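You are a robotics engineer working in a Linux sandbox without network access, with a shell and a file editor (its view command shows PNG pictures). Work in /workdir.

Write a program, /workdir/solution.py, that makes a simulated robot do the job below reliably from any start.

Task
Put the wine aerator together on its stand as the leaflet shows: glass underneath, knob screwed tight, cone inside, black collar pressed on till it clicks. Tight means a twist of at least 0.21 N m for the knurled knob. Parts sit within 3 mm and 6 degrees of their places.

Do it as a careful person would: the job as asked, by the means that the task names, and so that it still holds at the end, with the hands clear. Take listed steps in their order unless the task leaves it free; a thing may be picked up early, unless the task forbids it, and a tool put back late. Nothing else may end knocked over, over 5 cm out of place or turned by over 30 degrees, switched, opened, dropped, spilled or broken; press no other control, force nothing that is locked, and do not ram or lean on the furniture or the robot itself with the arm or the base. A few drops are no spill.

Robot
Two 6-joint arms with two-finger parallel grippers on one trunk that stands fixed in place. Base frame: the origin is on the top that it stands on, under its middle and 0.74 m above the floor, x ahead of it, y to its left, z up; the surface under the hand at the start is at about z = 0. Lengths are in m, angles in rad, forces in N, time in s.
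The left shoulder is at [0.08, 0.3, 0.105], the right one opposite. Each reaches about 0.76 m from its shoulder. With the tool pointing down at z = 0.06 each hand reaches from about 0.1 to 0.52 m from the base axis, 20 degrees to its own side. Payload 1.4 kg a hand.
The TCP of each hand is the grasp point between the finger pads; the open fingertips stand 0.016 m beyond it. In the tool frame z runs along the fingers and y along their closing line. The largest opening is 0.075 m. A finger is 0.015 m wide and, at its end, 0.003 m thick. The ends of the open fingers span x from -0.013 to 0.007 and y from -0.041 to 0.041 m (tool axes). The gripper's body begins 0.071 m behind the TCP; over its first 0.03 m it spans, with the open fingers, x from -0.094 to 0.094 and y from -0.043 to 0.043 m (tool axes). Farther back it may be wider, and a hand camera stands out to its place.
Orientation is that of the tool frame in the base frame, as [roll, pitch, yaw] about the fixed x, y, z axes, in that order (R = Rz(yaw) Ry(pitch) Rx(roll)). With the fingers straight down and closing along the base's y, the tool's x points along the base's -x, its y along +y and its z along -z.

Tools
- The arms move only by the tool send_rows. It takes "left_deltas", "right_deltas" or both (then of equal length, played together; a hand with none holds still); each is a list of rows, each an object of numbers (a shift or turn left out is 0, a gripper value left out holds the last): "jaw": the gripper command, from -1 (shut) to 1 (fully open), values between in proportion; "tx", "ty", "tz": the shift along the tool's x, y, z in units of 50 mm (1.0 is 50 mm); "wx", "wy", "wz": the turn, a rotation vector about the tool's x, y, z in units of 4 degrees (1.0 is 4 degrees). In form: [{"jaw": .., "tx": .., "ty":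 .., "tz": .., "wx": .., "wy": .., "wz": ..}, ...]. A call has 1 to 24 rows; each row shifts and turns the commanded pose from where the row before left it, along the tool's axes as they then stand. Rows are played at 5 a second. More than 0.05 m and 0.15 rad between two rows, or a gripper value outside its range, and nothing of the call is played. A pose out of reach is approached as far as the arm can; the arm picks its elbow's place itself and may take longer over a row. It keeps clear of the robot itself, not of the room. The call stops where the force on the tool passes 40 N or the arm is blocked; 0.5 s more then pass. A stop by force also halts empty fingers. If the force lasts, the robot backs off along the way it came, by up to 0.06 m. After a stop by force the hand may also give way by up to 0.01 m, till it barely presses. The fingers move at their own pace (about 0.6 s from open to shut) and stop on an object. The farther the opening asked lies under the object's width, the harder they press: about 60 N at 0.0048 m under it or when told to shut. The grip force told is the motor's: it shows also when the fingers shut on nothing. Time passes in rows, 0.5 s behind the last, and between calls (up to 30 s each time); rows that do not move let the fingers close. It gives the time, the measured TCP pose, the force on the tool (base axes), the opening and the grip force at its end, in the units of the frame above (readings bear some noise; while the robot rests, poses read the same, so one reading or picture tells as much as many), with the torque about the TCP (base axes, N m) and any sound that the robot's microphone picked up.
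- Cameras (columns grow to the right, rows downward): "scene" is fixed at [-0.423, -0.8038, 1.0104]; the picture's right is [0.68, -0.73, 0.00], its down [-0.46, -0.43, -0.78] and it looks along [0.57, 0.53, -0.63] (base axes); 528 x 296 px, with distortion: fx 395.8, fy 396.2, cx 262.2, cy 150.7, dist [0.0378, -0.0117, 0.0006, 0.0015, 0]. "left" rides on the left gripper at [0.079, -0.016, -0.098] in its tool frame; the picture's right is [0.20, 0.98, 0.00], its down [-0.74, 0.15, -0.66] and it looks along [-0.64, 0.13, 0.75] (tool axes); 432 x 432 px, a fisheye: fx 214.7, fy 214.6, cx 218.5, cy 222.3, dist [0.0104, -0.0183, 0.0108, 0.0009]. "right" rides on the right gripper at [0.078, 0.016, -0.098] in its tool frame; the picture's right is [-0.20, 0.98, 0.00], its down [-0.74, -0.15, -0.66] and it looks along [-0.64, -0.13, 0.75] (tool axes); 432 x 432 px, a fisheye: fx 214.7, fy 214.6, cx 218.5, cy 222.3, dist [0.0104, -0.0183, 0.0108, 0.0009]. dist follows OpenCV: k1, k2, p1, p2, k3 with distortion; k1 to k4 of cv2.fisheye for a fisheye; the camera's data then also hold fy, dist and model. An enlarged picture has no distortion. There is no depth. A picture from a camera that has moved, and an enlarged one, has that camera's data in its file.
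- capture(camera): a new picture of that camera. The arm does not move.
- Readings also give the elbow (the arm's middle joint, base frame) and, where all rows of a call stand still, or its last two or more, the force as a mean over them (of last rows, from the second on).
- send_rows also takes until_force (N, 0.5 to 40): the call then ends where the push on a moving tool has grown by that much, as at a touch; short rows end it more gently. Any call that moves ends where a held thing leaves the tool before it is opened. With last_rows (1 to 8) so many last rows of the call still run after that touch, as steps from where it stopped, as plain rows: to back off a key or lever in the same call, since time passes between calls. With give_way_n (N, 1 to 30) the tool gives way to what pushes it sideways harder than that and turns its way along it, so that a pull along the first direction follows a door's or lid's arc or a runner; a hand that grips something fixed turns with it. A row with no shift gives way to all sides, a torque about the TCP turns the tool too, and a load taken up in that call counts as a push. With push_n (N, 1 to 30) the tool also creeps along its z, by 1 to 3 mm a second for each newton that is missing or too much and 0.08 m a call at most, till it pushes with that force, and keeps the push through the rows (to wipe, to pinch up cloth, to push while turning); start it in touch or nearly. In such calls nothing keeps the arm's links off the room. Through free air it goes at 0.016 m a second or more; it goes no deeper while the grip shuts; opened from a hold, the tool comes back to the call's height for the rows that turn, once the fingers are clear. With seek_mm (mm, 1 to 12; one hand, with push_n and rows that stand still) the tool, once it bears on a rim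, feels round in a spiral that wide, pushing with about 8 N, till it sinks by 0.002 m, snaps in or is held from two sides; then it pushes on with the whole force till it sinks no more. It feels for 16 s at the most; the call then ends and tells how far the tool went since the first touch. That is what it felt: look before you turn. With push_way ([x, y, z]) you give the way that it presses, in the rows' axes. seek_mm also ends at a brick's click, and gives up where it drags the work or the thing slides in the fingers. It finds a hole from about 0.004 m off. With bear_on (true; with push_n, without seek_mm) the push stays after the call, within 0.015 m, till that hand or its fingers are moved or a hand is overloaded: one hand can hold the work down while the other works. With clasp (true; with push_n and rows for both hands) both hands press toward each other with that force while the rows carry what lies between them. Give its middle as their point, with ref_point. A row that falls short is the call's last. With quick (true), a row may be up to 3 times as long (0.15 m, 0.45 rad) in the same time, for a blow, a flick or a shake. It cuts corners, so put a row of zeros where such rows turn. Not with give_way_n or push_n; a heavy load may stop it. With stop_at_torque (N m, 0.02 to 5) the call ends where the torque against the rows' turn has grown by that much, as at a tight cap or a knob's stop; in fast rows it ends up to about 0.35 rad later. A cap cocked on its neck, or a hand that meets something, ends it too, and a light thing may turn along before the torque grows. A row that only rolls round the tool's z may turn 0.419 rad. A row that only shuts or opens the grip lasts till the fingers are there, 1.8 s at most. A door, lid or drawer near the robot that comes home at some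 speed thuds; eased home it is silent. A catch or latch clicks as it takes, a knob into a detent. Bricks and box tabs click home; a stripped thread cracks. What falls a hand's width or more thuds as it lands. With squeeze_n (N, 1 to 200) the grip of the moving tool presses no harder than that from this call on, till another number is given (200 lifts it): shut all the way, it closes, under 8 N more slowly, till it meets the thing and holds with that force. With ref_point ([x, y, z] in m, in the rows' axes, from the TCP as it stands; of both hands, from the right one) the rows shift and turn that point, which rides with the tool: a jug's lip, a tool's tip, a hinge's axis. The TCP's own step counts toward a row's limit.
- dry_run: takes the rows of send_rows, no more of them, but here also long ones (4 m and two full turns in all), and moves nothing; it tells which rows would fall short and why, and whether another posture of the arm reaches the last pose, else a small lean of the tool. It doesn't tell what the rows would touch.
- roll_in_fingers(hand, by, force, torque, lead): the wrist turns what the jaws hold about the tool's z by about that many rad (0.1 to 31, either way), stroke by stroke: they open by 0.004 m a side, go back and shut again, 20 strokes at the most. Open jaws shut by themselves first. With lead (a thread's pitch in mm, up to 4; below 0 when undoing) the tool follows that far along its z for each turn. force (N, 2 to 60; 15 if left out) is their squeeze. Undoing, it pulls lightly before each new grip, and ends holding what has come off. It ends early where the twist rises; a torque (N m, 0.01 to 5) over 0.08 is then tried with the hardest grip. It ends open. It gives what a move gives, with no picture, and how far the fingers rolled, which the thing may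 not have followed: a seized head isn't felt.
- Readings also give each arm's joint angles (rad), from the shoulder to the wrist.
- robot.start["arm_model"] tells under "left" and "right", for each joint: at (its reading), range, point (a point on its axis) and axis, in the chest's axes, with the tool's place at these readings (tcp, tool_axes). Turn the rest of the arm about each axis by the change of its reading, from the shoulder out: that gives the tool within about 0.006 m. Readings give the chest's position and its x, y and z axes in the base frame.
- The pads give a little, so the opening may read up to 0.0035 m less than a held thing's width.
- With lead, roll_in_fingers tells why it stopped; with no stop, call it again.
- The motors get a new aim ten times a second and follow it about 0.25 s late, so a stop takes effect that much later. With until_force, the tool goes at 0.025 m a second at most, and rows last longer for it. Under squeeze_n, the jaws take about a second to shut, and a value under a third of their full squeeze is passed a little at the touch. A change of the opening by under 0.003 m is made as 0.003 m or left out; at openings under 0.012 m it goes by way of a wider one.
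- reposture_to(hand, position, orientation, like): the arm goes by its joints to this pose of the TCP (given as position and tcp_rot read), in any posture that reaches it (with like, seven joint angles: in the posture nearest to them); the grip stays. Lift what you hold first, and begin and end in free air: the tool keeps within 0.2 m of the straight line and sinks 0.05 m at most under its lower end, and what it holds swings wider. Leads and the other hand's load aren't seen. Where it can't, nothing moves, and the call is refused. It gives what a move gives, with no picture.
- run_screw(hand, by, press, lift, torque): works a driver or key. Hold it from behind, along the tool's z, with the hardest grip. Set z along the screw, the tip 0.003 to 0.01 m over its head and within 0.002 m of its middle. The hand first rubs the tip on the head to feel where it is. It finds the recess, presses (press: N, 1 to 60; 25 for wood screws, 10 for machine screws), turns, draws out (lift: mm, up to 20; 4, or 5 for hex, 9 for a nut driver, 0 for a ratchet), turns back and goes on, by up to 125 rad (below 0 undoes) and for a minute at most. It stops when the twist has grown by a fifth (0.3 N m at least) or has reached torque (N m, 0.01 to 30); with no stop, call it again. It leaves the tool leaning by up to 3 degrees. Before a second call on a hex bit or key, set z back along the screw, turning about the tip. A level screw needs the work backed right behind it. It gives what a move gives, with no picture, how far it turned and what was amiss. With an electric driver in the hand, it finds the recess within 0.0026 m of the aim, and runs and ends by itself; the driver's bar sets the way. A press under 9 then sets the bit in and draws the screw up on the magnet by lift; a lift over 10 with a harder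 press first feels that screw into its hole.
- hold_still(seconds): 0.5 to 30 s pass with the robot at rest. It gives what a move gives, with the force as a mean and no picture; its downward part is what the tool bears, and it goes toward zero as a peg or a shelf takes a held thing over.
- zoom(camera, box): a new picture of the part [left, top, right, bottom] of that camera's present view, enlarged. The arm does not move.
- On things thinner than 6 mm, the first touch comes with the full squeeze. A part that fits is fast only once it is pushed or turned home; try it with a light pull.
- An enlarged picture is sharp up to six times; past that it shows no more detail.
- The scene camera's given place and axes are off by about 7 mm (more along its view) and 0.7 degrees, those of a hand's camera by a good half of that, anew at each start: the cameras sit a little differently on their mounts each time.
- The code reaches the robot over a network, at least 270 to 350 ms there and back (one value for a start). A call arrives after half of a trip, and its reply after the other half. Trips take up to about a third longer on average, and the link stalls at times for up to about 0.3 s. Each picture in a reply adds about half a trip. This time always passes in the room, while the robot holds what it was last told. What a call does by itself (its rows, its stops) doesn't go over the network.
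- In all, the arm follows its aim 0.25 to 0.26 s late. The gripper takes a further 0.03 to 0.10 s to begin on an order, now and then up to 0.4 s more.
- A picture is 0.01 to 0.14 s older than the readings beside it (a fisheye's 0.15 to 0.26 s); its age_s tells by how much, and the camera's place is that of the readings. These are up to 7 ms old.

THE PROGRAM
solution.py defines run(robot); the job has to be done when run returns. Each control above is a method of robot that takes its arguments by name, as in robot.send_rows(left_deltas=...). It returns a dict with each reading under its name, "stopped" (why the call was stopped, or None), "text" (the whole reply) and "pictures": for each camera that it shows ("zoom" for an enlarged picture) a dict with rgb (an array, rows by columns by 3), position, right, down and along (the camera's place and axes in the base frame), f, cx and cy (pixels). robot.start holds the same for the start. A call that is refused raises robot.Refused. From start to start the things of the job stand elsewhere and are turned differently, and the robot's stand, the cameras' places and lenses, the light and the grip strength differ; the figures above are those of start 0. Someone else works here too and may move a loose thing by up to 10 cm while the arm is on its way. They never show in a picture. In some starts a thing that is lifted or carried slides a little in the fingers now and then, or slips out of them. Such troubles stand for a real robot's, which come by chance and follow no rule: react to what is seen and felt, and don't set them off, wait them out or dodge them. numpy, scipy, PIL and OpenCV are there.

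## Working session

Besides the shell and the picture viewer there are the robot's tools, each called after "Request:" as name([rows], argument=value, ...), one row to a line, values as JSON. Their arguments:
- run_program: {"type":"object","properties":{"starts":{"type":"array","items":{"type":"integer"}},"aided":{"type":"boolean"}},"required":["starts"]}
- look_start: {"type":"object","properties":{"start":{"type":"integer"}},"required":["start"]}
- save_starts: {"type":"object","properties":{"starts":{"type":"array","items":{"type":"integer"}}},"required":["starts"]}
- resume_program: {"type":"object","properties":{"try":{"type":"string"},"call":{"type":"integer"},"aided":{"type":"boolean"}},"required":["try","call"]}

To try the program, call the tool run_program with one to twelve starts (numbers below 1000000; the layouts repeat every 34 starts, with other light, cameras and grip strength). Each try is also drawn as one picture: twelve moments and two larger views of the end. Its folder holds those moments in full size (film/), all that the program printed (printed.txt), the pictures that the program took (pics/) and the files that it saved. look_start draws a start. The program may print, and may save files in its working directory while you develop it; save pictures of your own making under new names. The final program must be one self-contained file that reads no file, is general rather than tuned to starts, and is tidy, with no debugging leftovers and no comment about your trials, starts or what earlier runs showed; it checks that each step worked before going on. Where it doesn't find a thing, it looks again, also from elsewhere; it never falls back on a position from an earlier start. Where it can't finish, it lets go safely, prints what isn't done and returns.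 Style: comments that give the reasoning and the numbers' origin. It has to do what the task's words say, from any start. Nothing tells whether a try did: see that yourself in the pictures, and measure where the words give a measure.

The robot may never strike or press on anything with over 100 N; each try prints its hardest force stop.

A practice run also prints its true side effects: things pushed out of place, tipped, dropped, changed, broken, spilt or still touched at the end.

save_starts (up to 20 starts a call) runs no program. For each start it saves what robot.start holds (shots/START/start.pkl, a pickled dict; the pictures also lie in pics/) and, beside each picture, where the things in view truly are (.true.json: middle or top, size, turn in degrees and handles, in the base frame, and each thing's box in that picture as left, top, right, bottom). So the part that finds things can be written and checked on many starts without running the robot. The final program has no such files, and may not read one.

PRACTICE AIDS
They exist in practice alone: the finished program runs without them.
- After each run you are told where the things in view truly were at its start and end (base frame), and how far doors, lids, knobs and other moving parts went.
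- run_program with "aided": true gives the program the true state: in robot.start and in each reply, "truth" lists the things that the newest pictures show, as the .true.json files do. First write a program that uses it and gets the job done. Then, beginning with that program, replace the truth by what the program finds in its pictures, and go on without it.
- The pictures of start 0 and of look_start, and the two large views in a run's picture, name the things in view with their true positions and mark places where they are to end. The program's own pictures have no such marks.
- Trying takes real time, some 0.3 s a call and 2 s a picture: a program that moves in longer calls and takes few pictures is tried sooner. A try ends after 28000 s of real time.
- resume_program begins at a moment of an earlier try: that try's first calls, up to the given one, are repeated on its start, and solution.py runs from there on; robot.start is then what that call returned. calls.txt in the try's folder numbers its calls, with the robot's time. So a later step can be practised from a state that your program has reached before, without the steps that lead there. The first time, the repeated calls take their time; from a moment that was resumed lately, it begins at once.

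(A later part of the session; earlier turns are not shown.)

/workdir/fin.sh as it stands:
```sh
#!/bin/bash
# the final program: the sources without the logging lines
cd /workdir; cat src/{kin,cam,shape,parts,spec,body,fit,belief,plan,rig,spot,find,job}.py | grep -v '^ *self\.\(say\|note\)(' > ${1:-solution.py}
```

```bash
cd /workdir && cat src/find.py; cat exp/e17.py exp/harness.py
```

```text
LOOKS = 10   # five raised poses for each arm cover the table in reach more than once
# What counts as a fair and as a strong sighting. Straight edges are met by chance more often than round ones, and the
# glass's are faint. Chance seldom reaches the first; a thing in plain view is well over the second.
MERITS = {"straight": (0.22, 0.34), "round": (0.17, 0.27), "clear": (0.12, 0.25)}


@dataclasses.dataclass
class Trace:
    """What is known of a missing thing."""
    place: np.ndarray = None   # where it was last, if it has been seen at all
    seat: np.ndarray = None    # how it sat on the part that takes it, if it may still be there
    fell: bool = False         # whether it may lie on its side


@dataclasses.dataclass
class Trial:
    """A guess at what a picture shows, with the belief that would follow from it."""
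    merit: float
    name: str
    T: np.ndarray
    eye: np.ndarray
    belief: dict

    def unlike(self, other):
        axis = 0 if self.name in ("base", "arm") else 2
        return self.name != other.name or self.T[:3, axis] @ other.T[:3, axis] < 0.7

    def near(self, place):
        """Within what a camera may err before it has been checked against the others."""
        return place is not None and np.linalg.norm((self.T[:3, 3] - place)[:2]) < 0.035

    def bears_out(self, other):
        """What only looks like a thing, on the floor say, is not in the same place when seen from elsewhere."""
        return self.near(other.T[:3, 3]) and not self.unlike(other) and np.linalg.norm(self.eye - other.eye) > 0.05


class Finder(Rig):
    """Finds the things at the start, and again whenever one has been moved or has slipped from the fingers."""

    def __init__(self, robot):
        super().__init__(robot)
        self.lost = {name: Trace() for name in SHAPES}
        self.hints = []   # sightings that wait for a second look

    def lose(self, name):
        """Strike a thing and all on it from the belief, and note where it was last."""
        b = self.belief
        for other in [other for other, parent in b.parent.items() if parent == name]:
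            self.lose(other)
        held = b.parent[name] in SIDE
        seat = seat_of(name) if held else b.parent[name] and b.local[name]
        self.lost[name] = Trace(b.pose(name)[:3, 3], seat, b.parent[name] is not None or self.planner.lies(name))
        b.forget(name)

    def confirm(self, hand, names, P=None, needed=False):
        """Measure things with a hand's camera. Where that fails, all cameras try again; only then is a thing lost.

        Needed: the first thing has to show. A part that the fingers still feel is never lost: it has slid or swivelled
        in them, and is searched for more widely."""
        names = list(dict.fromkeys(names))
        for name, seen in self.look(hand, names, P, 1).items():
            if seen is False or (seen is None and needed and name == names[0]):
                felt = name == self.held(hand) and self.grasps(hand)
                if not any(self.look(camera, [name], roam=3 if felt else 1)[name]
                           for camera in (hand, "scene", OTHER[hand])):
                    if not felt:
                        self.lose(name)
                    raise Trouble(f"the {name} is not where it was")

    def panorama(self, camera, P, grain=0.0009):
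        """Enlarged pictures of the points P, put together as one, with pixels of about that size at the points.

        Halved at the end, it shows the cone's 12 mm stem over six pixels wide. Each picture is exposed for itself, so
        its colours are brought to those of a plain one."""
        plain = self.picture(camera)
        C = apply(inv(plain.T), P)
        u = plain.pixels(C)
        C = C[(abs(C[:, :2]) < 1.2 * C[:, 2:]).all(1) & (u > 0).all(1) & (u < plain.size).all(1)]
        if len(C) < 10:
            return None
        flat = C[:, :2] / C[:, 2:]
        low, span = flat.min(0) - 0.02, np.ptp(flat, axis=0) + 0.04
        f = min(np.clip(np.median(C[:, 2]) / grain, 1.3 * plain.f[0], 6 * plain.f[0]), 1500 / np.sqrt(span.prod()))
        whole = copy.copy(plain)
        whole.f, whole.c, whole.model, whole.size = np.array([f, f]), -low * f, None, (span * f).astype(int)
        x, y = np.meshgrid(*(low[k] + np.arange(whole.size[k], dtype=np.float32) / f for k in (0, 1)))
        at = plain.pixels(np.stack([x, y, np.ones_like(x)], -1)).astype(np.float32)
        ground = cv2.remap(plain.rgb, at, None, cv2.INTER_CUBIC, borderMode=cv2.BORDER_REPLICATE)
        whole.rgb = ground.copy()
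        step = span / np.ceil(span * f / (0.9 * plain.size))
        for cell in np.unique(((flat - low) / step).astype(int), axis=0):
            corners = low + (cell + [[-0.05, -0.05], [1.05, 1.05]]) * step
            tile = self.picture(camera, apply(plain.T, np.c_[corners, [1, 1]]))
            if tile.model in (None, "pinhole"):
                k = f / tile.f
                rgba = np.dstack([tile.rgb, np.full(tile.rgb.shape[:2], 255, np.uint8)])
                rgba = cv2.warpAffine(rgba, np.c_[np.diag(k), whole.c - k * tile.c], tuple(whole.size.tolist()))
                inside = rgba[..., 3] == 255
                if inside.any():
                    new, old = rgba[inside][:, :3], ground[inside]
                    weight = old.sum(1, float) ** 2 * (old.max(1) < 240) + 1e-3
                    whole.rgb[inside] = np.clip(new * (weight @ (old + 1.0)) / (weight @ (new + 1.0)), 0, 255)
        return whole.halved()

    def open_pixels(self, view):
        """Which pixels show neither the robot nor a thing whose place is known."""
        b = self.belief
        ball = unit(np.random.default_rng(0).normal(size=(60, 3)))
        clouds = [apply(T, SHAPES[name].skin) for name, T in self.planner.things(["glass"]).items()]
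        rough = [MAST_BALLS[:, :4], *(foot[:, :4] for foot in FOOT_BALLS.values())]
        for hand, s in SIDE.items():
            centres, radii, air = arm_balls(hand, b.joints[hand] + b.correction(hand), self.opening[hand])
            rough.append(np.c_[centres, radii + air][np.linalg.norm(centres - view.T[:3, 3], axis=1) > 0.12])
            clouds += [apply(b.pose(hand), solid.points) for solid in gripper(round(self.opening[hand] * 1000)).solids]
            clouds.append(np.array([(0.06 + x, 0.3 * s + y, 0.005) for x in (-0.04, 0.04) for y in (-0.105, 0.105)]))
        rough = np.vstack(rough)
        mask = shadow(view, [*clouds, *(rough[:, None, :3] + rough[:, None, 3:] * ball)])
        return cv2.erode((~mask).astype(np.uint8), np.ones((5, 5)), borderValue=0) > 0

    def suppose(self, name, T, camera):
        """Put a thing where a camera has sighted it: its place is then known only through that camera's."""
        b, shape = self.belief, SHAPES[name]
        b.put(name, None, T, on_table(T, 100, 40 * turnable(name, T)))
        ray = unit(T[:3, 3] - b.pose(camera + " camera")[:3, 3])
        # A sighting is as coarse as its grid, and a long thing may be a tenth of its length off along itself.
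        across = ((np.eye(3) - np.outer(ray, ray)) @ T[:3, :3]
                  * np.maximum(1.2 * search_step(name), 0.1 * (shape.high - shape.low)))
        H = np.zeros((6, 6))
        H[:3, :3] = np.linalg.pinv(across @ across.T, 1e-6)
        H[5, 5] = 1 / np.radians(7) ** 2
        b.learn(b.seen_from(name, camera + " camera")[1], H, np.zeros(6))

    def trial(self, view, name, T):
        """Fit a thing near pose T. The merit grows with how well it fits all round, and with how much of it shows."""
        b, kept = self.belief, copy.deepcopy(vars(self.belief))
        self.suppose(name, T, view.camera)
        merit, lesson, T = self.match(view, name)
        if merit:
            E = outline(view, SHAPES[name], T, self.screens(view.camera, name), 3.0)
            shown = len(E) / len(outline(view, SHAPES[name], T, (), 3.0, -np.inf))
            # Only its tenon and stud tell the column's ends apart, and only its square head the wooden arm's.
            telling = E[:, 2] > 0.133 if name == "column" else (E[:, 0] < 0.02) | (name != "arm")
            if name == "glass":
                # Other things show through it, and their strong edges say nothing for it.
                telling = sample(view, self.open_pixels(view), apply(T, E[:, :3]))
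                shown *= telling.mean()
            merit = (merit / 2 + weakest_support(view, E, T, telling)) * shown ** (0.5 if name == "leaflet" else 1)
            b.learn(*lesson)
        after = dict(vars(b))
        vars(b).update(kept)
        return Trial(merit or 0, name, T, view.T[:3, 3], after)

    def identify(self, camera, name, poses, tumbled):
        """Enlarge each sighting, and take the best that fits a tenth better than anything unlike it.

        One picture is enough for a strong fit. A fair one needs a second, as does any where the thing was missed."""
        fair, strong = MERITS["straight" if name in TURNED else "clear" if SHAPES[name].clear else "round"]
        found, hints = [], [hint for hint in self.hints if hint.name == name]
        again = [hint.T for hint in hints[-3:] if self.in_sight(camera, self.belief.joints, hint.T[None, :3, 3])]
        for T in poses + again:
            view = self.picture(camera, padded(apply(T, SHAPES[name].skin), 0.012 + 3 * search_step(name)))
            trials = [self.trial(view, name, T)]
            if trials[0].merit > 0.7 * fair or tumbled:
                trials += [self.trial(view, *rival) for rival in rivals(name, T, tumbled)]
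            top = max(trials, key=lambda trial: trial.merit)
            if top.name == name and top.merit > max([fair] + [1.1 * t.merit for t in trials if t.unlike(top)]):
                if any(map(top.bears_out, hints)) or (top.merit > strong and not top.near(self.lost[name].place)):
                    found.append(top)
                else:
                    self.hints.append(top)
            self.say("sighted", camera, name, T[:2, 3].round(3), [(round(float(t.merit), 2), t.name) for t in trials])
        if found:
            vars(self.belief).update(max(found, key=lambda trial: trial.merit).belief)
            del self.lost[name]

    def scan(self, camera, spots, strictness):
        """Look for the missing things on these spots with one camera."""
        b = self.belief
        if camera in SIDE:
            # The known things in its view first tell how this camera really stands.
            view = self.picture(camera)
            for name in ("base", "arm", "body", "collar", "column", "dish"):
                if name in b.local:
                    self.measure(view, name)
        view = self.panorama(camera, np.vstack([spots, spots + (0.2 if "leaflet" in self.lost else 0.09) * UP]))
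        if view is None:
            return
        tint = tints(view, self.open_pixels(view))
        for name in [name for name in COLOURS if name in self.lost]:
            view.T = b.pose(camera + " camera")
            # What has fallen with a thud may have knocked other things over.
            tumbled = self.lost[name].fell or "thud" in self.heard or strictness < 0.9
            rests = RESTS[name][:3 if tumbled else 1]
            poses = sightings(view, self.open_pixels(view), tint, name, rests, spots, strictness)
            self.identify(camera, name, poses, tumbled)

    def in_sight(self, camera, joints, P):
        """Which points a camera sees past the robot and the leaflet, with the arms at these joint readings.

        Beyond 0.7 m, or 48 degrees from its axis, a hand's camera shows too little of a small part."""
        b, screens = self.belief, [MAST_BALLS[:, :4], *(foot[:, :4] for foot in FOOT_BALLS.values())]
        T = b.pose("scene camera")
        for hand in SIDE:
            q = joints[hand] + b.correction(hand)
            centres, radii, _ = arm_balls(hand, q, 0.075)
            if hand == camera:
                T = fk(hand, q) @ b.local[hand + " camera"]
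                radii = np.where(np.linalg.norm(centres - T[:3, 3], axis=1) < 0.06, 0, radii)
            screens.append(np.c_[centres, radii][radii > 0])
        screens = np.vstack(screens)
        C = apply(inv(T), P)
        u = self.lens[camera].pixels(C) / self.lens[camera].size
        seen = ((abs(C[:, :2]) < 1.1 * C[:, 2:]).all(1) & (abs(u - 0.5) < 0.47).all(1)
                & ((C[:, 2] < 0.7) | (camera == "scene")))
        seen[seen] = ~Balls(screens[:, :3], screens[:, 3]).hides(P[seen], T[:3, 3], 0.008)
        if "leaflet" in b.local:
            back = inv(b.pose("leaflet"))
            seen[seen] = ~SHAPES["leaflet"].hides(apply(back, P[seen]), apply(back, T[:3, 3]), 0.01)
        return seen

    def next_view(self, wanted, fresh):
        """Raise an arm to where its camera, or the scene's past it, sees most of the wanted spots. Gives the hand."""
        options, P = [], SPOTS + 0.02 * UP
        for hand in SIDE:
            for q, cost in zip(*self.planner.lookouts(hand)):
                joints = {**self.belief.joints, hand: q}
                gain = (wanted @ self.in_sight(hand, joints, P)
                        + wanted[fresh] @ self.in_sight("scene", joints, P[fresh]))
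                options.append((gain / (1 + cost) / (1 + 3 * bool(self.held(hand))), hand, q))
        if not options:
            raise Trouble("no arm can be raised to look round")
        _, hand, q = max(options, key=lambda option: option[0])
        now = self.belief.joints[hand]
        if fk(hand, now)[2, 3] < 0.2:
            # With things unseen about, a low hand first goes up and inward, and only then sideways.
            raised = np.r_[now[0], q[1:4], 0, 0]
            other = self.belief.joints[OTHER[hand]]
            if self.planner.clearance(hand, raised[None], 0.075, self.planner.things(), other)[0] > 0.01:
                self.travel(hand, raised)
        self.travel(hand, q)
        return hand

    def check_seats(self, strictness):
        """A part that was on the stand, or over it, may be in its seat. A fit 3 mm under that is the empty seat's."""
        b = self.belief
        for name, step in STEPS.items():
            if (name in self.lost and self.lost[name].seat is not None
                    and step.on in b.local and b.root(step.on) == "base"):
                kept, seat = copy.deepcopy(vars(b)), self.lost[name].seat
                b.put(name, step.on, seat, play_of(name, [1, 1, 3], [2, 2, 3]))
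                seen = [self.look(camera, [name], least=0.22 * strictness)[name] for camera in CAMERAS]
                if any(seen) and b.local[name][2, 3] > min(seat[2, 3], KNOB_HOME) - 0.003:
                    del self.lost[name]
                else:
                    vars(b).update(kept)
        if "cone" in self.lost and b.parent.get("collar") == "body":
            # The collar shuts the cone in and hides it.
            b.put("cone", "body", seat_of("cone"), play_of("cone", 1, 2))
            del self.lost["cone"]

    def find_lost(self):
        """Find all that is missing: first from where the cameras are, then from one raised pose after another.

        What was seen before is first looked for within 0.16 m: the 0.1 m that it may be moved, and its own size.
        From the fifth look on, each is 4 % less strict about where a closer look is worth its while."""
        if not self.lost:
            return
        b, places = self.belief, [trace.place for trace in self.lost.values()]
        away = np.min([np.zeros(len(SPOTS)) if p is None else np.linalg.norm(SPOTS[:, :2] - p[:2], axis=1)
                       for p in places], 0)
        # Wanted: how much a spot is worth a look. Fresh: the arms have so far hidden it from the scene camera.
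        wanted, fresh, cameras = 0.05 + 1 / (1 + (away / 0.13) ** 3), np.ones(len(SPOTS), bool), CAMERAS
        self.hints = []
        for k in range(LOOKS):
            strictness, old = min(1.0, 1.12 - 0.04 * k), len(self.hints)
            for camera in cameras:
                seen = self.in_sight(camera, b.joints, SPOTS + 0.02 * UP) & (away < 0.16 + 0.4 * k)
                if self.lost and seen.any():
                    self.scan(camera, SPOTS[cKDTree(SPOTS[seen]).query(SPOTS)[0] < 0.07], strictness)
                wanted[seen & (fresh | (camera != "scene"))] *= 0.2
                fresh &= ~seen | (camera != "scene")
            for hint in self.hints[old:]:
                # The few spots round a hint count about as much as a whole view of others.
                wanted[np.linalg.norm(SPOTS - hint.T[:3, 3], axis=1) < 0.045] += 30 * (hint.name in self.lost)
            self.check_seats(strictness)
            self.planner.map_room()
            if not self.lost or k == LOOKS - 1:
                break
            # While things are missing, the arms keep above the tallest loose part, the body with its 86 mm.
            self.planner.floor = 0.09
            try:
                beyond = np.maximum(outside(self.planner.table, SPOTS), 0)
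                cameras = "scene", self.next_view(wanted / (1 + (beyond / 0.1) ** 2), fresh)
            finally:
                self.planner.floor = 0
        # A leaflet that no camera sees is not in the way.
        self.lost.pop("leaflet", None)
        if self.lost:
            raise Trouble(f"not found: {', '.join(self.lost)}")
def verdict(j):
    """errors of the parts against their places, by the last truth"""
    for c in ('scene','left','right'): j.robot.capture(camera=c)
    t=j.robot.truth
    if 'base' not in t: return 'no truth'
    T={'base':truth_pose(t['base'],'base')}; o=[]; T['base'][2,3]=0
    for n,s in STEPS.items():
        T[n]=T[s.on]@(shift(z=KNOB_HOME) if n=='knob' else shift(z=.078) if n=='collar' else seat_of(n))
        if n in t:
            d=1000*np.linalg.norm(apply(T[n],SHAPES[n].middle)-t[n]['centre'])
            if d>2.1 or t[n]['tilt']>3: o.append('%s %.1fmm %.0fdeg'%(n,d,t[n]['tilt']))
            if n in ('dish','body','collar'): T[n][:3,3]=t[n]['centre']-SHAPES[n].middle
    return o
def finish(j):
    try: j.work()
    finally: j.say('DONE',len(j.done),verdict(j)); j.dump()
class Logging:
    def scan(j,cam,*a):
        j.say('scan',cam,list(j.lost)); super().scan(cam,*a)
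    def panorama(j,cam,P):
        v=super().panorama(cam,P)
        if v is not None:
            k=j.robot.n; cv2.imwrite(f'pano_{k}_{cam}.png',v.rgb[:,:,::-1])
            pickle.dump(dict(view={a:getattr(v,a) for a in ('T','f','c','model','dist','size','camera')},truth=dict(j.robot.truth),belief=j.belief.__dict__,opening=j.opening,
              things={n:j.belief.pose(n) for n in SHAPES if n in j.belief.local}),open(f'pano_{k}_{cam}.pkl','wb'))
        return v
    def find_lost(j):
        names=list(j.lost)
        if names and j.planner.table is not None: j.checkpoint()
        super().find_lost()
        for n in names:
            t=j.robot.truth.get(n)
            if t and n in j.belief.local:
                T=j.belief.pose(n); j.say('FOUND',n,j.belief.parent[n],(1000*(apply(T,SHAPES[n].middle)-t['centre'])).round(0),'tilt %.0f/%.0f'%(np.degrees(np.arccos(np.clip(T[2,2],-1,1))),t['tilt']))
class J(Logging,Job): pass
def run(robot):
    def f():
        j=dev(J)(Spy(robot)); j.robot.job=j; finish(j)
    logged(f)
import pickle,time,traceback,os
class Spy:
    """counts calls, keeps the last truth"""
    def __init__(s,robot,n=0): s.robot=robot; s.start=robot.start; s.Refused=robot.Refused; s.n=n; s.truth=tru(robot.start); s.clock=robot.start['clock']; s.job=None; s.fresh=set(s.truth); s.was_held=set(); s.last=None
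    def __getattr__(s,k):
        f=getattr(s.robot,k)
        def g(**a):
            if s.clock>3200: raise RuntimeError('too long')
            s.n+=1; r=f(**a); t=tru(r); s.clock=r.get('clock',s.clock); s.last=r
            if k!='send_rows': s.fresh=set(t)
            for n,v in t.items():
                o=s.truth.get(n); held=s.job is not None and s.job.belief.parent.get(n) in SIDE
                if o and not held and n not in s.was_held and (np.linalg.norm(np.subtract(v['centre'],o['centre']))>.0035 or abs(v['tilt']-o['tilt'])>5) and n!='knob':
                    print('   MOVED',s.n,n,o['centre'],'->',v['centre'],o['yaw'],v['yaw'],'tilt',v['tilt'])
                s.was_held=(set(s.was_held)-{n})|({n} if held else set())
            s.truth.update(t)
            if k=='send_rows':
                extra=[l for l in r['text'].split('\n') if not l.startswith(('left_','right_','clock','chest','stops so far','left joints allow','right joints allow'))]
                if any(extra): print('   TEXT',s.n,' | '.join(extra)[:300])
            return r
        return g
def dev(base):
  class Dev(base):
    fits=[]
    def say(s,*a): print('%3d %4.0fs cpu%4.0f'%(s.robot.n,s.robot.clock,time.process_time()),*a,flush=True)
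    def note(s,view,name,T0,T,q,m,n,cov=None):
        t=s.robot.truth.get(name); e=''
        if t: e=(1000*(apply(T,SHAPES[name].middle)-t['centre'])).round(0)
        print('      fit%d@%d %s %s q=%.2f m=%.1f n=%d move'%(len(s.fits),s.robot.n,view.camera,name,q,m,n),err(T0,T),'vs truth',e)
        s.fits.append(dict(view={k:getattr(view,k) for k in ('T','f','c','model','dist','size','camera')},name=name,T0=T0,T=T,q=q,m=m,n=n,cov=cov,call=s.robot.n,truth=dict(s.robot.truth),
            things={k:s.belief.pose(k) for k in SHAPES if k in s.belief.local},parent=dict(s.belief.parent),hands={h:(s.belief.pose(h),s.opening[h],s.belief.joints[h]+s.belief.correction(h)) for h in SIDE}))
    def dump(s): pickle.dump(s.fits,open('fits.pkl','wb'))
    def advance(s,name):
        s.checkpoint(); super().advance(name)
    def checkpoint(s):
        def plain(v):
            if isinstance(v,View): return ('View',{a:getattr(v,a) for a in ('rgb','T','f','c','model','dist','size')})
            if isinstance(v,Grip): return ('Grip',v.__dict__)
            if isinstance(v,Trace): return ('Trace',v.__dict__)
            if isinstance(v,dict): return {k:plain(x) for k,x in v.items()}
            return v
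        p=s.planner
        d=dict(belief=s.belief.__dict__,planner=dict(rest=p.rest,failed=p.failed,barred=p.barred,free=p.free.points,table=p.table.points),truth=s.robot.truth,
               more=plain({k:v for k,v in s.__dict__.items() if k not in ('belief','planner','robot','reply','hints')}))
        pickle.dump(d,open('ck_%d.pkl'%s.robot.n,'wb')); s.dump()
  return Dev
def restore(cls,robot,run,n):
    d=pickle.load(open(f'/workdir/runs/{run}/ck_{n}.pkl','rb')); s=cls.__new__(cls); s.robot=Spy(robot,n); s.robot.job=s; s.robot.truth={**d['truth'],**s.robot.truth}
    s.belief=Belief(); s.belief.__dict__.update(d['belief'])
    def full(v):
        if isinstance(v,tuple) and len(v)==2 and v[0]=='View': o=View.__new__(View); o.__dict__.update(v[1]); return o
        if isinstance(v,tuple) and len(v)==2 and v[0]=='Grip': return Grip(**{'key':0,**v[1]})
        if isinstance(v,tuple) and len(v)==2 and v[0]=='Trace': return Trace(**v[1])
        if isinstance(v,dict): return {k:full(x) for k,x in v.items()}
        return v
    s.__dict__.update(full(d['more'])); s.planner=p=Planner(s.belief); p.rest=d['planner']['rest']; p.failed=d['planner']['failed']; p.barred=d['planner'].get('barred',p.barred); p.free=ConvexHull(d['planner']['free']); p.table=ConvexHull(d['planner']['table'])
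    s.reply=robot.start
    return s
def logged(f):
    """run f with all prints going to log.txt; print only a digest"""
    import sys,io
    out=sys.stdout; sys.stdout=open('log.txt','w',buffering=1)
    try: f()
    except Exception: traceback.print_exc(file=sys.stdout)
    sys.stdout.close(); sys.stdout=out
    L=open('log.txt').read().split('\n')
    print('\n'.join(l[:130] for l in [l for l in L[:-3] if l.startswith(('Trouble',))][:4]+L[-3:]))
```

```bash
cd /workdir && ./fin.sh && awk 'length>120' solution.py | wc -l && python -m py_compile solution.py && python -m pyflakes solution.py 2>&1 | head; wc -l solution.py; grep -n "say\|note(" solution.py | head; cp solution.py tmp/final_051.py
```

```text
0
python3.13: No module named pyflakes
2548 solution.py
724:    One long straight edge, the table's say, bears out a third of the column's outline, but next to nothing of this."""
1608:# are taken wide from pictures of the things, as they only say where the edges are worth a look.
1803:        """What only looks like a thing, on the floor say, is not in the same place when seen from elsewhere."""
1914:                # Other things show through it, and their strong edges say nothing for it.
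2508:        """Tell whether an action goes well. If not, say why, and feel what the hands still hold."""
```

Request:
run_program(starts=[160,161,162,163,164,165,166,167,168,169,170,172])

```text
start 160: the program ran to its end; ended at 1543 s after 664 calls; force stops 0; side effects: none; picture: runs/051_start160/film.png
truly, at the start (base frame, m): slate base middle [0.386, 0.097, 0.03], turned 176.0 degrees; drip dish middle [0.3, 0.403, 0.009], turned 167.0 degrees; small tasting glass middle [0.234, -0.144, 0.037], turned -173.0 degrees; square column middle [0.143, 0.225, 0.01], turned 88.0 degrees; wooden arm middle [0.179, -0.003, 0.008], turned -57.0 degrees; aerator body middle [0.258, -0.279, 0.043], turned 37.0 degrees; spreader cone middle [0.347, -0.178, 0.023], turned 77.0 degrees; sediment sieve middle [0.27, -0.443, 0.012], turned 110.0 degrees; knurled knob middle [0.222, 0.158, 0.011], turned 62.0 degrees; pouring collar middle [0.387, -0.073, 0.022], turned -65.0 degrees; wine aerator leaflet middle [0.634, 0.313, 0.133], turned -81.0 degrees
truly, at the end (base frame, m): slate base middle [0.385, 0.098, 0.03], turned 175.0 degrees; drip dish middle [0.345, 0.101, 0.029], turned 120.0 degrees; small tasting glass middle [0.345, 0.102, 0.061], turned -141.0 degrees; square column middle [0.435, 0.094, 0.1], turned -5.0 degrees; wooden arm middle [0.385, 0.098, 0.158], turned 175.0 degrees; aerator body middle [0.344, 0.102, 0.159], turned 97.0 degrees; sediment sieve middle [0.343, 0.102, 0.237], turned -99.0 degrees; knurled knob middle [0.434, 0.094, 0.178], turned 23.0 degrees; pouring collar middle [0.344, 0.102, 0.216], turned -49.0 degrees
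All steps are done.

start 161: the program ran to its end; ended at 1642 s after 700 calls; force stops 0; side effects: none; picture: runs/051_start161/film.png
truly, at the start (base frame, m): slate base middle [0.347, 0.026, 0.03], turned -88.0 degrees; drip dish middle [0.3, 0.428, 0.009], turned 164.0 degrees; small tasting glass middle [0.418, 0.307, 0.037], turned -82.0 degrees; square column middle [0.484, 0.171, 0.01], turned 63.0 degrees; wooden arm middle [0.55, 0.39, 0.008], turned 46.0 degrees; aerator body middle [0.006, -0.137, 0.043], turned -164.0 degrees; spreader cone middle [0.206, 0.14, 0.023], turned -61.0 degrees; sediment sieve middle [0.188, -0.138, 0.012], turned -62.0 degrees; knurled knob middle [0.488, -0.045, 0.011], turned 20.0 degrees; pouring collar middle [0.299, 0.273, 0.022], turned 92.0 degrees; wine aerator leaflet middle [0.802, 0.192, 0.133], turned -138.0 degrees
truly, at the end (base frame, m): slate base middle [0.346, 0.027, 0.03], turned -88.0 degrees; drip dish middle [0.347, -0.014, 0.029], turned 126.0 degrees; small tasting glass middle [0.346, -0.012, 0.061], turned -133.0 degrees; square column middle [0.345, 0.076, 0.1], turned 2.0 degrees; wooden arm middle [0.346, 0.027, 0.158], turned -89.0 degrees; aerator body middle [0.347, -0.014, 0.159], turned -80.0 degrees; sediment sieve middle [0.347, -0.015, 0.237], turned -34.0 degrees; knurled knob middle [0.344, 0.075, 0.178], turned 23.0 degrees; pouring collar middle [0.347, -0.014, 0.216], turned 66.0 degrees
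Trouble: the glass can't be lined up with its seat.
All steps are done.

start 162: the program ran to its end; ended at 1620 s after 703 calls; force stops 0; side effects: none; picture: runs/051_start162/film.png
truly, at the start (base frame, m): slate base middle [0.319, -0.078, 0.03], turned 103.0 degrees; drip dish middle [0.378, 0.264, 0.009], turned -62.0 degrees; small tasting glass middle [0.565, -0.279, 0.037], turned -36.0 degrees; square column middle [0.269, 0.157, 0.01], turned 98.0 degrees; wooden arm middle [0.076, 0.13, 0.008], turned 15.0 degrees; aerator body middle [0.165, -0.14, 0.043], turned -32.0 degrees; spreader cone middle [0.278, -0.526, 0.023], turned 77.0 degrees; sediment sieve middle [0.361, -0.413, 0.012], turned -160.0 degrees; knurled knob middle [0.42, 0.1, 0.011], turned 61.0 degrees; pouring collar middle [0.416, -0.247, 0.022], turned 149.0 degrees; wine aerator leaflet middle [0.559, 0.257, 0.133], turned -90.0 degrees
truly, at the end (base frame, m): slate base middle [0.319, -0.078, 0.03], turned 103.0 degrees; drip dish middle [0.311, -0.039, 0.029], turned -117.0 degrees; small tasting glass middle [0.311, -0.038, 0.061], turned 1.0 degrees; square column middle [0.331, -0.126, 0.1], turned 103.0 degrees; wooden arm middle [0.32, -0.078, 0.158], turned 102.0 degrees; aerator body middle [0.312, -0.037, 0.159], turned -4.0 degrees; spreader cone middle [0.313, -0.036, 0.192], turned 175.0 degrees; sediment sieve middle [0.311, -0.037, 0.237], turned -90.0 degrees; knurled knob middle [0.331, -0.125, 0.178], turned 42.0 degrees; pouring collar middle [0.312, -0.037, 0.216], turned -167.0 degrees; wine aerator leaflet middle [0.559, 0.257, 0.133], turned -90.0 degrees
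All steps are done.

start 163: the program ran to its end; ended at 1783 s after 746 calls; force stops 0; side effects: none; picture: runs/051_start163/film.png
truly, at the start (base frame, m): slate base middle [0.308, 0.001, 0.03], turned 52.0 degrees; drip dish middle [0.416, 0.262, 0.009], turned -53.0 degrees; small tasting glass middle [0.447, -0.255, 0.037], turned 16.0 degrees; square column middle [0.258, 0.233, 0.01], turned 87.0 degrees; wooden arm middle [0.326, 0.249, 0.008], turned -93.0 degrees; aerator body middle [0.124, -0.085, 0.043], turned 115.0 degrees; spreader cone middle [0.443, -0.179, 0.023], turned -122.0 degrees; sediment sieve middle [0.234, -0.374, 0.012], turned -33.0 degrees; knurled knob middle [0.156, 0.211, 0.011], turned 92.0 degrees; pouring collar middle [0.231, -0.197, 0.022], turned 49.0 degrees; wine aerator leaflet middle [0.632, 0.214, 0.133], turned -99.0 degrees
truly, at the end (base frame, m): slate base middle [0.307, 0.001, 0.03], turned 51.0 degrees; drip dish middle [0.332, 0.032, 0.029], turned -85.0 degrees; small tasting glass middle [0.331, 0.032, 0.061], turned 66.0 degrees; square column middle [0.276, -0.038, 0.1], turned -39.0 degrees; wooden arm middle [0.307, 0.001, 0.158], turned 51.0 degrees; aerator body middle [0.333, 0.032, 0.159], turned 155.0 degrees; spreader cone middle [0.333, 0.032, 0.192], turned -89.0 degrees; sediment sieve middle [0.334, 0.033, 0.237], turned 111.0 degrees; knurled knob middle [0.276, -0.037, 0.178], turned 18.0 degrees; pouring collar middle [0.334, 0.033, 0.216], turned 76.0 degrees
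Trouble: the column is not where it was.
All steps are done.

start 164: the program ran to its end; ended at 1646 s after 757 calls; force stops 0; side effects: none; picture: runs/051_start164/film.png
truly, at the start (base frame, m): slate base middle [0.362, 0.028, 0.03], turned -68.0 degrees; drip dish middle [0.19, 0.147, 0.009], turned -47.0 degrees; small tasting glass middle [0.18, -0.438, 0.037], turned 60.0 degrees; square column middle [0.314, 0.246, 0.01], turned 71.0 degrees; wooden arm middle [0.421, 0.303, 0.008], turned 72.0 degrees; aerator body middle [0.393, -0.257, 0.043], turned 165.0 degrees; spreader cone middle [0.489, -0.156, 0.023], turned 64.0 degrees; sediment sieve middle [0.205, -0.312, 0.012], turned -83.0 degrees; knurled knob middle [0.176, -0.039, 0.011], turned 99.0 degrees; pouring collar middle [0.249, -0.217, 0.022], turned -96.0 degrees; wine aerator leaflet middle [0.622, 0.249, 0.133], turned -93.0 degrees
truly, at the end (base frame, m): slate base middle [0.362, 0.028, 0.03], turned -68.0 degrees; drip dish middle [0.377, -0.009, 0.029], turned -81.0 degrees; small tasting glass middle [0.376, -0.009, 0.061], turned -177.0 degrees; square column middle [0.343, 0.074, 0.1], turned -68.0 degrees; wooden arm middle [0.362, 0.028, 0.158], turned -68.0 degrees; aerator body middle [0.377, -0.01, 0.159], turned -165.0 degrees; sediment sieve middle [0.377, -0.011, 0.237], turned -113.0 degrees; knurled knob middle [0.343, 0.074, 0.178], turned 125.0 degrees; pouring collar middle [0.377, -0.01, 0.216], turned -76.0 degrees
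Trouble: the left arm comes too near the robot itself.
All steps are done.

start 165: the program ran to its end; ended at 1680 s after 711 calls; force stops 0; side effects: none; picture: runs/051_start165/film.png
truly, at the start (base frame, m): slate base middle [0.225, 0.139, 0.03], turned 35.0 degrees; drip dish middle [0.121, 0.455, 0.009], turned -94.0 degrees; small tasting glass middle [0.433, 0.234, 0.037], turned 152.0 degrees; square column middle [0.235, 0.412, 0.01], turned 94.0 degrees; wooden arm middle [0.39, 0.426, 0.008], turned 9.0 degrees; aerator body middle [0.437, -0.117, 0.043], turned 58.0 degrees; spreader cone middle [0.12, -0.1, 0.023], turned -19.0 degrees; sediment sieve middle [0.383, 0.094, 0.012], turned -168.0 degrees; knurled knob middle [0.506, 0.128, 0.011], turned 167.0 degrees; pouring collar middle [0.267, -0.056, 0.022], turned 45.0 degrees; wine aerator leaflet middle [0.616, 0.518, 0.133], turned -95.0 degrees
truly, at the end (base frame, m): slate base middle [0.225, 0.139, 0.03], turned 35.0 degrees; drip dish middle [0.257, 0.162, 0.029], turned -148.0 degrees; small tasting glass middle [0.256, 0.161, 0.061], turned -174.0 degrees; square column middle [0.185, 0.111, 0.1], turned -55.0 degrees; wooden arm middle [0.225, 0.139, 0.158], turned 35.0 degrees; aerator body middle [0.259, 0.163, 0.159], turned 95.0 degrees; sediment sieve middle [0.259, 0.164, 0.237], turned -147.0 degrees; knurled knob middle [0.185, 0.111, 0.178], turned 179.0 degrees; pouring collar middle [0.259, 0.164, 0.216], turned 95.0 degrees
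All steps are done.

start 166: the program ran to its end; ended at 1504 s after 769 calls; force stops 0; side effects: none; picture: runs/051_start166/film.png
truly, at the start (base frame, m): slate base middle [0.228, -0.128, 0.03], turned -83.0 degrees; drip dish middle [0.307, 0.102, 0.009], turned -83.0 degrees; small tasting glass middle [0.436, -0.063, 0.037], turned 14.0 degrees; square column middle [0.216, 0.083, 0.01], turned 77.0 degrees; wooden arm middle [0.416, 0.277, 0.008], turned -175.0 degrees; aerator body middle [0.357, -0.132, 0.043], turned 68.0 degrees; spreader cone middle [0.439, -0.241, 0.023], turned 27.0 degrees; sediment sieve middle [0.353, -0.423, 0.012], turned 15.0 degrees; knurled knob middle [0.464, 0.167, 0.011], turned -131.0 degrees; pouring collar middle [0.347, -0.027, 0.022], turned -152.0 degrees; wine aerator leaflet middle [0.64, 0.071, 0.133], turned -94.0 degrees
truly, at the end (base frame, m): slate base middle [0.228, -0.128, 0.03], turned -83.0 degrees; drip dish middle [0.233, -0.167, 0.029], turned -89.0 degrees; small tasting glass middle [0.233, -0.166, 0.061], turned -8.0 degrees; square column middle [0.223, -0.078, 0.1], turned -83.0 degrees; wooden arm middle [0.228, -0.126, 0.158], turned -84.0 degrees; aerator body middle [0.321, -0.068, 0.021], turned 60.0 degrees; spreader cone middle [0.439, -0.241, 0.023], turned 27.0 degrees; sediment sieve middle [0.353, -0.423, 0.012], turned 15.0 degrees; knurled knob middle [0.223, -0.078, 0.177], turned 166.0 degrees; pouring collar middle [0.351, -0.019, 0.022], turned -157.0 degrees
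Trouble: the dish is not where it was.
Trouble: the left arm stopped: stopped in row 6 (left hand): the held thing left the tool; the commanded pose is now the measured one.
Trouble: no way is found to bring the body to its place.
Trouble: no way is found to bring the body to its place.
Trouble: no way is found to bring the body to its place.
Trouble: no way is found to bring the body to its place.
Trouble: no way is found to bring the body to its place.
Trouble: no way is found to bring the body to its place.
Trouble: no way is found to bring the body to its place.
Trouble: no way is found to bring the body to its place.
Trouble: no way is found to bring the body to its place.
Not done: body, cone, collar, sieve.

start 167: the program ran to its end; ended at 1598 s after 609 calls; force stops 0; side effects: none; picture: runs/051_start167/film.png
truly, at the start (base frame, m): slate base middle [0.173, -0.007, 0.03], turned 171.0 degrees; drip dish middle [0.338, 0.227, 0.009], turned -31.0 degrees; small tasting glass middle [0.253, -0.337, 0.037], turned 9.0 degrees; square column middle [0.197, 0.164, 0.01], turned 87.0 degrees; wooden arm middle [0.428, -0.12, 0.008], turned -177.0 degrees; aerator body middle [0.199, -0.16, 0.043], turned 169.0 degrees; spreader cone middle [0.324, -0.063, 0.023], turned 173.0 degrees; sediment sieve middle [0.303, -0.248, 0.012], turned 82.0 degrees; knurled knob middle [0.002, 0.114, 0.011], turned -151.0 degrees; pouring collar middle [0.362, 0.059, 0.022], turned -8.0 degrees; wine aerator leaflet middle [0.571, 0.274, 0.133], turned -90.0 degrees
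truly, at the end (base frame, m): slate base middle [0.173, -0.006, 0.03], turned 171.0 degrees; drip dish middle [0.133, 0.0, 0.029], turned -100.0 degrees; small tasting glass middle [0.133, -0.001, 0.061], turned 56.0 degrees; square column middle [0.222, -0.014, 0.1], turned -99.0 degrees; wooden arm middle [0.173, -0.006, 0.158], turned 170.0 degrees; aerator body middle [0.133, 0.001, 0.159], turned 151.0 degrees; sediment sieve middle [0.133, 0.002, 0.237], turned 70.0 degrees; knurled knob middle [0.221, -0.014, 0.178], turned 89.0 degrees; pouring collar middle [0.132, 0.002, 0.216], turned -48.0 degrees; wine aerator leaflet middle [0.571, 0.274, 0.133], turned -90.0 degrees
All steps are done.

start 168: the program ran to its end; ended at 1585 s after 639 calls; force stops 0; side effects: none; picture: runs/051_start168/film.png
truly, at the start (base frame, m): slate base middle [0.292, 0.071, 0.03], turned 10.0 degrees; drip dish middle [0.114, 0.123, 0.009], turned -108.0 degrees; small tasting glass middle [0.41, -0.284, 0.037], turned -2.0 degrees; square column middle [0.294, 0.277, 0.01], turned 96.0 degrees; wooden arm middle [0.304, 0.518, 0.008], turned 26.0 degrees; aerator body middle [0.323, -0.131, 0.043], turned 89.0 degrees; spreader cone middle [0.173, -0.036, 0.023], turned -91.0 degrees; sediment sieve middle [0.412, -0.142, 0.012], turned -162.0 degrees; knurled knob middle [0.457, 0.149, 0.011], turned -134.0 degrees; pouring collar middle [0.22, -0.286, 0.022], turned -92.0 degrees; wine aerator leaflet middle [0.632, 0.374, 0.133], turned -86.0 degrees
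truly, at the end (base frame, m): slate base middle [0.292, 0.071, 0.03], turned 10.0 degrees; drip dish middle [0.331, 0.078, 0.029], turned -85.0 degrees; small tasting glass middle [0.331, 0.077, 0.061], turned 44.0 degrees; square column middle [0.243, 0.063, 0.1], turned -80.0 degrees; wooden arm middle [0.292, 0.071, 0.158], turned 9.0 degrees; aerator body middle [0.332, 0.078, 0.159], turned 106.0 degrees; spreader cone middle [0.332, 0.078, 0.192], turned -55.0 degrees; sediment sieve middle [0.332, 0.078, 0.237], turned -156.0 degrees; knurled knob middle [0.244, 0.063, 0.178], turned -173.0 degrees; pouring collar middle [0.332, 0.078, 0.216], turned -50.0 degrees
Trouble: the knob has shifted in the fingers.
All steps are done.

start 169: the program ran to its end; ended at 1740 s after 868 calls; force stops 0; side effects: none; picture: runs/051_start169/film.png
truly, at the start (base frame, m): slate base middle [0.265, 0.113, 0.03], turned -12.0 degrees; drip dish middle [0.086, 0.146, 0.009], turned 107.0 degrees; small tasting glass middle [0.18, -0.176, 0.037], turned -104.0 degrees; square column middle [0.254, 0.297, 0.01], turned 93.0 degrees; wooden arm middle [0.325, 0.349, 0.008], turned -77.0 degrees; aerator body middle [0.292, -0.389, 0.043], turned 156.0 degrees; spreader cone middle [0.38, -0.02, 0.023], turned -109.0 degrees; sediment sieve middle [0.333, -0.128, 0.012], turned 13.0 degrees; knurled knob middle [0.414, 0.044, 0.011], turned 46.0 degrees; pouring collar middle [0.186, -0.06, 0.022], turned 139.0 degrees; wine aerator leaflet middle [0.589, 0.351, 0.133], turned -102.0 degrees
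truly, at the end (base frame, m): slate base middle [0.265, 0.113, 0.03], turned -13.0 degrees; drip dish middle [0.304, 0.105, 0.029], turned 115.0 degrees; small tasting glass middle [0.304, 0.105, 0.061], turned -72.0 degrees; square column middle [0.217, 0.124, 0.1], turned -13.0 degrees; wooden arm middle [0.265, 0.113, 0.158], turned -13.0 degrees; aerator body middle [0.305, 0.104, 0.159], turned -66.0 degrees; spreader cone middle [0.306, 0.103, 0.192], turned -89.0 degrees; sediment sieve middle [0.306, 0.103, 0.237], turned 36.0 degrees; knurled knob middle [0.218, 0.124, 0.178], turned 57.0 degrees; pouring collar middle [0.306, 0.104, 0.216], turned 175.0 degrees
All steps are done.

start 170: the program ran to its end; ended at 1601 s after 687 calls; force stops 0; side effects: none; picture: runs/051_start170/film.png
truly, at the start (base frame, m): slate base middle [0.355, 0.024, 0.03], turned -62.0 degrees; drip dish middle [0.272, 0.314, 0.009], turned 172.0 degrees; small tasting glass middle [0.368, -0.24, 0.037], turned -19.0 degrees; square column middle [0.171, 0.145, 0.01], turned 90.0 degrees; wooden arm middle [0.175, -0.076, 0.008], turned -15.0 degrees; aerator body middle [0.202, -0.16, 0.043], turned -178.0 degrees; spreader cone middle [0.561, -0.203, 0.023], turned 127.0 degrees; sediment sieve middle [0.348, -0.128, 0.012], turned 177.0 degrees; knurled knob middle [0.112, 0.18, 0.011], turned -41.0 degrees; pouring collar middle [0.414, -0.45, 0.022], turned -85.0 degrees; wine aerator leaflet middle [0.573, 0.307, 0.133], turned -91.0 degrees
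truly, at the end (base frame, m): slate base middle [0.355, 0.024, 0.03], turned -62.0 degrees; drip dish middle [0.374, -0.011, 0.029], turned 107.0 degrees; small tasting glass middle [0.375, -0.011, 0.061], turned 4.0 degrees; square column middle [0.332, 0.067, 0.1], turned -62.0 degrees; wooden arm middle [0.355, 0.024, 0.158], turned -62.0 degrees; aerator body middle [0.375, -0.012, 0.159], turned -145.0 degrees; spreader cone middle [0.375, -0.012, 0.192], turned 158.0 degrees; sediment sieve middle [0.375, -0.013, 0.237], turned -177.0 degrees; knurled knob middle [0.332, 0.067, 0.178], turned -108.0 degrees; pouring collar middle [0.375, -0.013, 0.216], turned -26.0 degrees
Trouble: the column is not where it was.
All steps are done.

start 172: the program ran to its end; ended at 1847 s after 754 calls; force stops 0; side effects: none; picture: runs/051_start172/film.png
truly, at the start (base frame, m): slate base middle [0.379, -0.008, 0.03], turned -113.0 degrees; drip dish middle [0.395, 0.273, 0.009], turned 125.0 degrees; small tasting glass middle [0.234, -0.03, 0.037], turned -146.0 degrees; square column middle [0.304, 0.265, 0.01], turned 79.0 degrees; wooden arm middle [0.102, 0.128, 0.008], turned 133.0 degrees; aerator body middle [0.417, -0.373, 0.043], turned 73.0 degrees; spreader cone middle [0.344, -0.174, 0.023], turned 169.0 degrees; sediment sieve middle [0.464, -0.254, 0.012], turned 127.0 degrees; knurled knob middle [0.418, 0.164, 0.011], turned -24.0 degrees; pouring collar middle [0.168, -0.291, 0.022], turned 147.0 degrees; wine aerator leaflet middle [0.625, 0.308, 0.133], turned -89.0 degrees
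truly, at the end (base frame, m): slate base middle [0.379, -0.008, 0.03], turned -113.0 degrees; drip dish middle [0.364, -0.044, 0.029], turned 89.0 degrees; small tasting glass middle [0.362, -0.045, 0.061], turned -165.0 degrees; square column middle [0.398, 0.038, 0.1], turned -23.0 degrees; wooden arm middle [0.378, -0.007, 0.158], turned -114.0 degrees; aerator body middle [0.362, -0.044, 0.159], turned 126.0 degrees; spreader cone middle [0.362, -0.044, 0.192], turned 177.0 degrees; sediment sieve middle [0.362, -0.045, 0.237], turned 154.0 degrees; knurled knob middle [0.398, 0.037, 0.178], turned -58.0 degrees; pouring collar middle [0.361, -0.045, 0.216], turned 137.0 degrees
Trouble: the glass is not where it was.
All steps are done.
```

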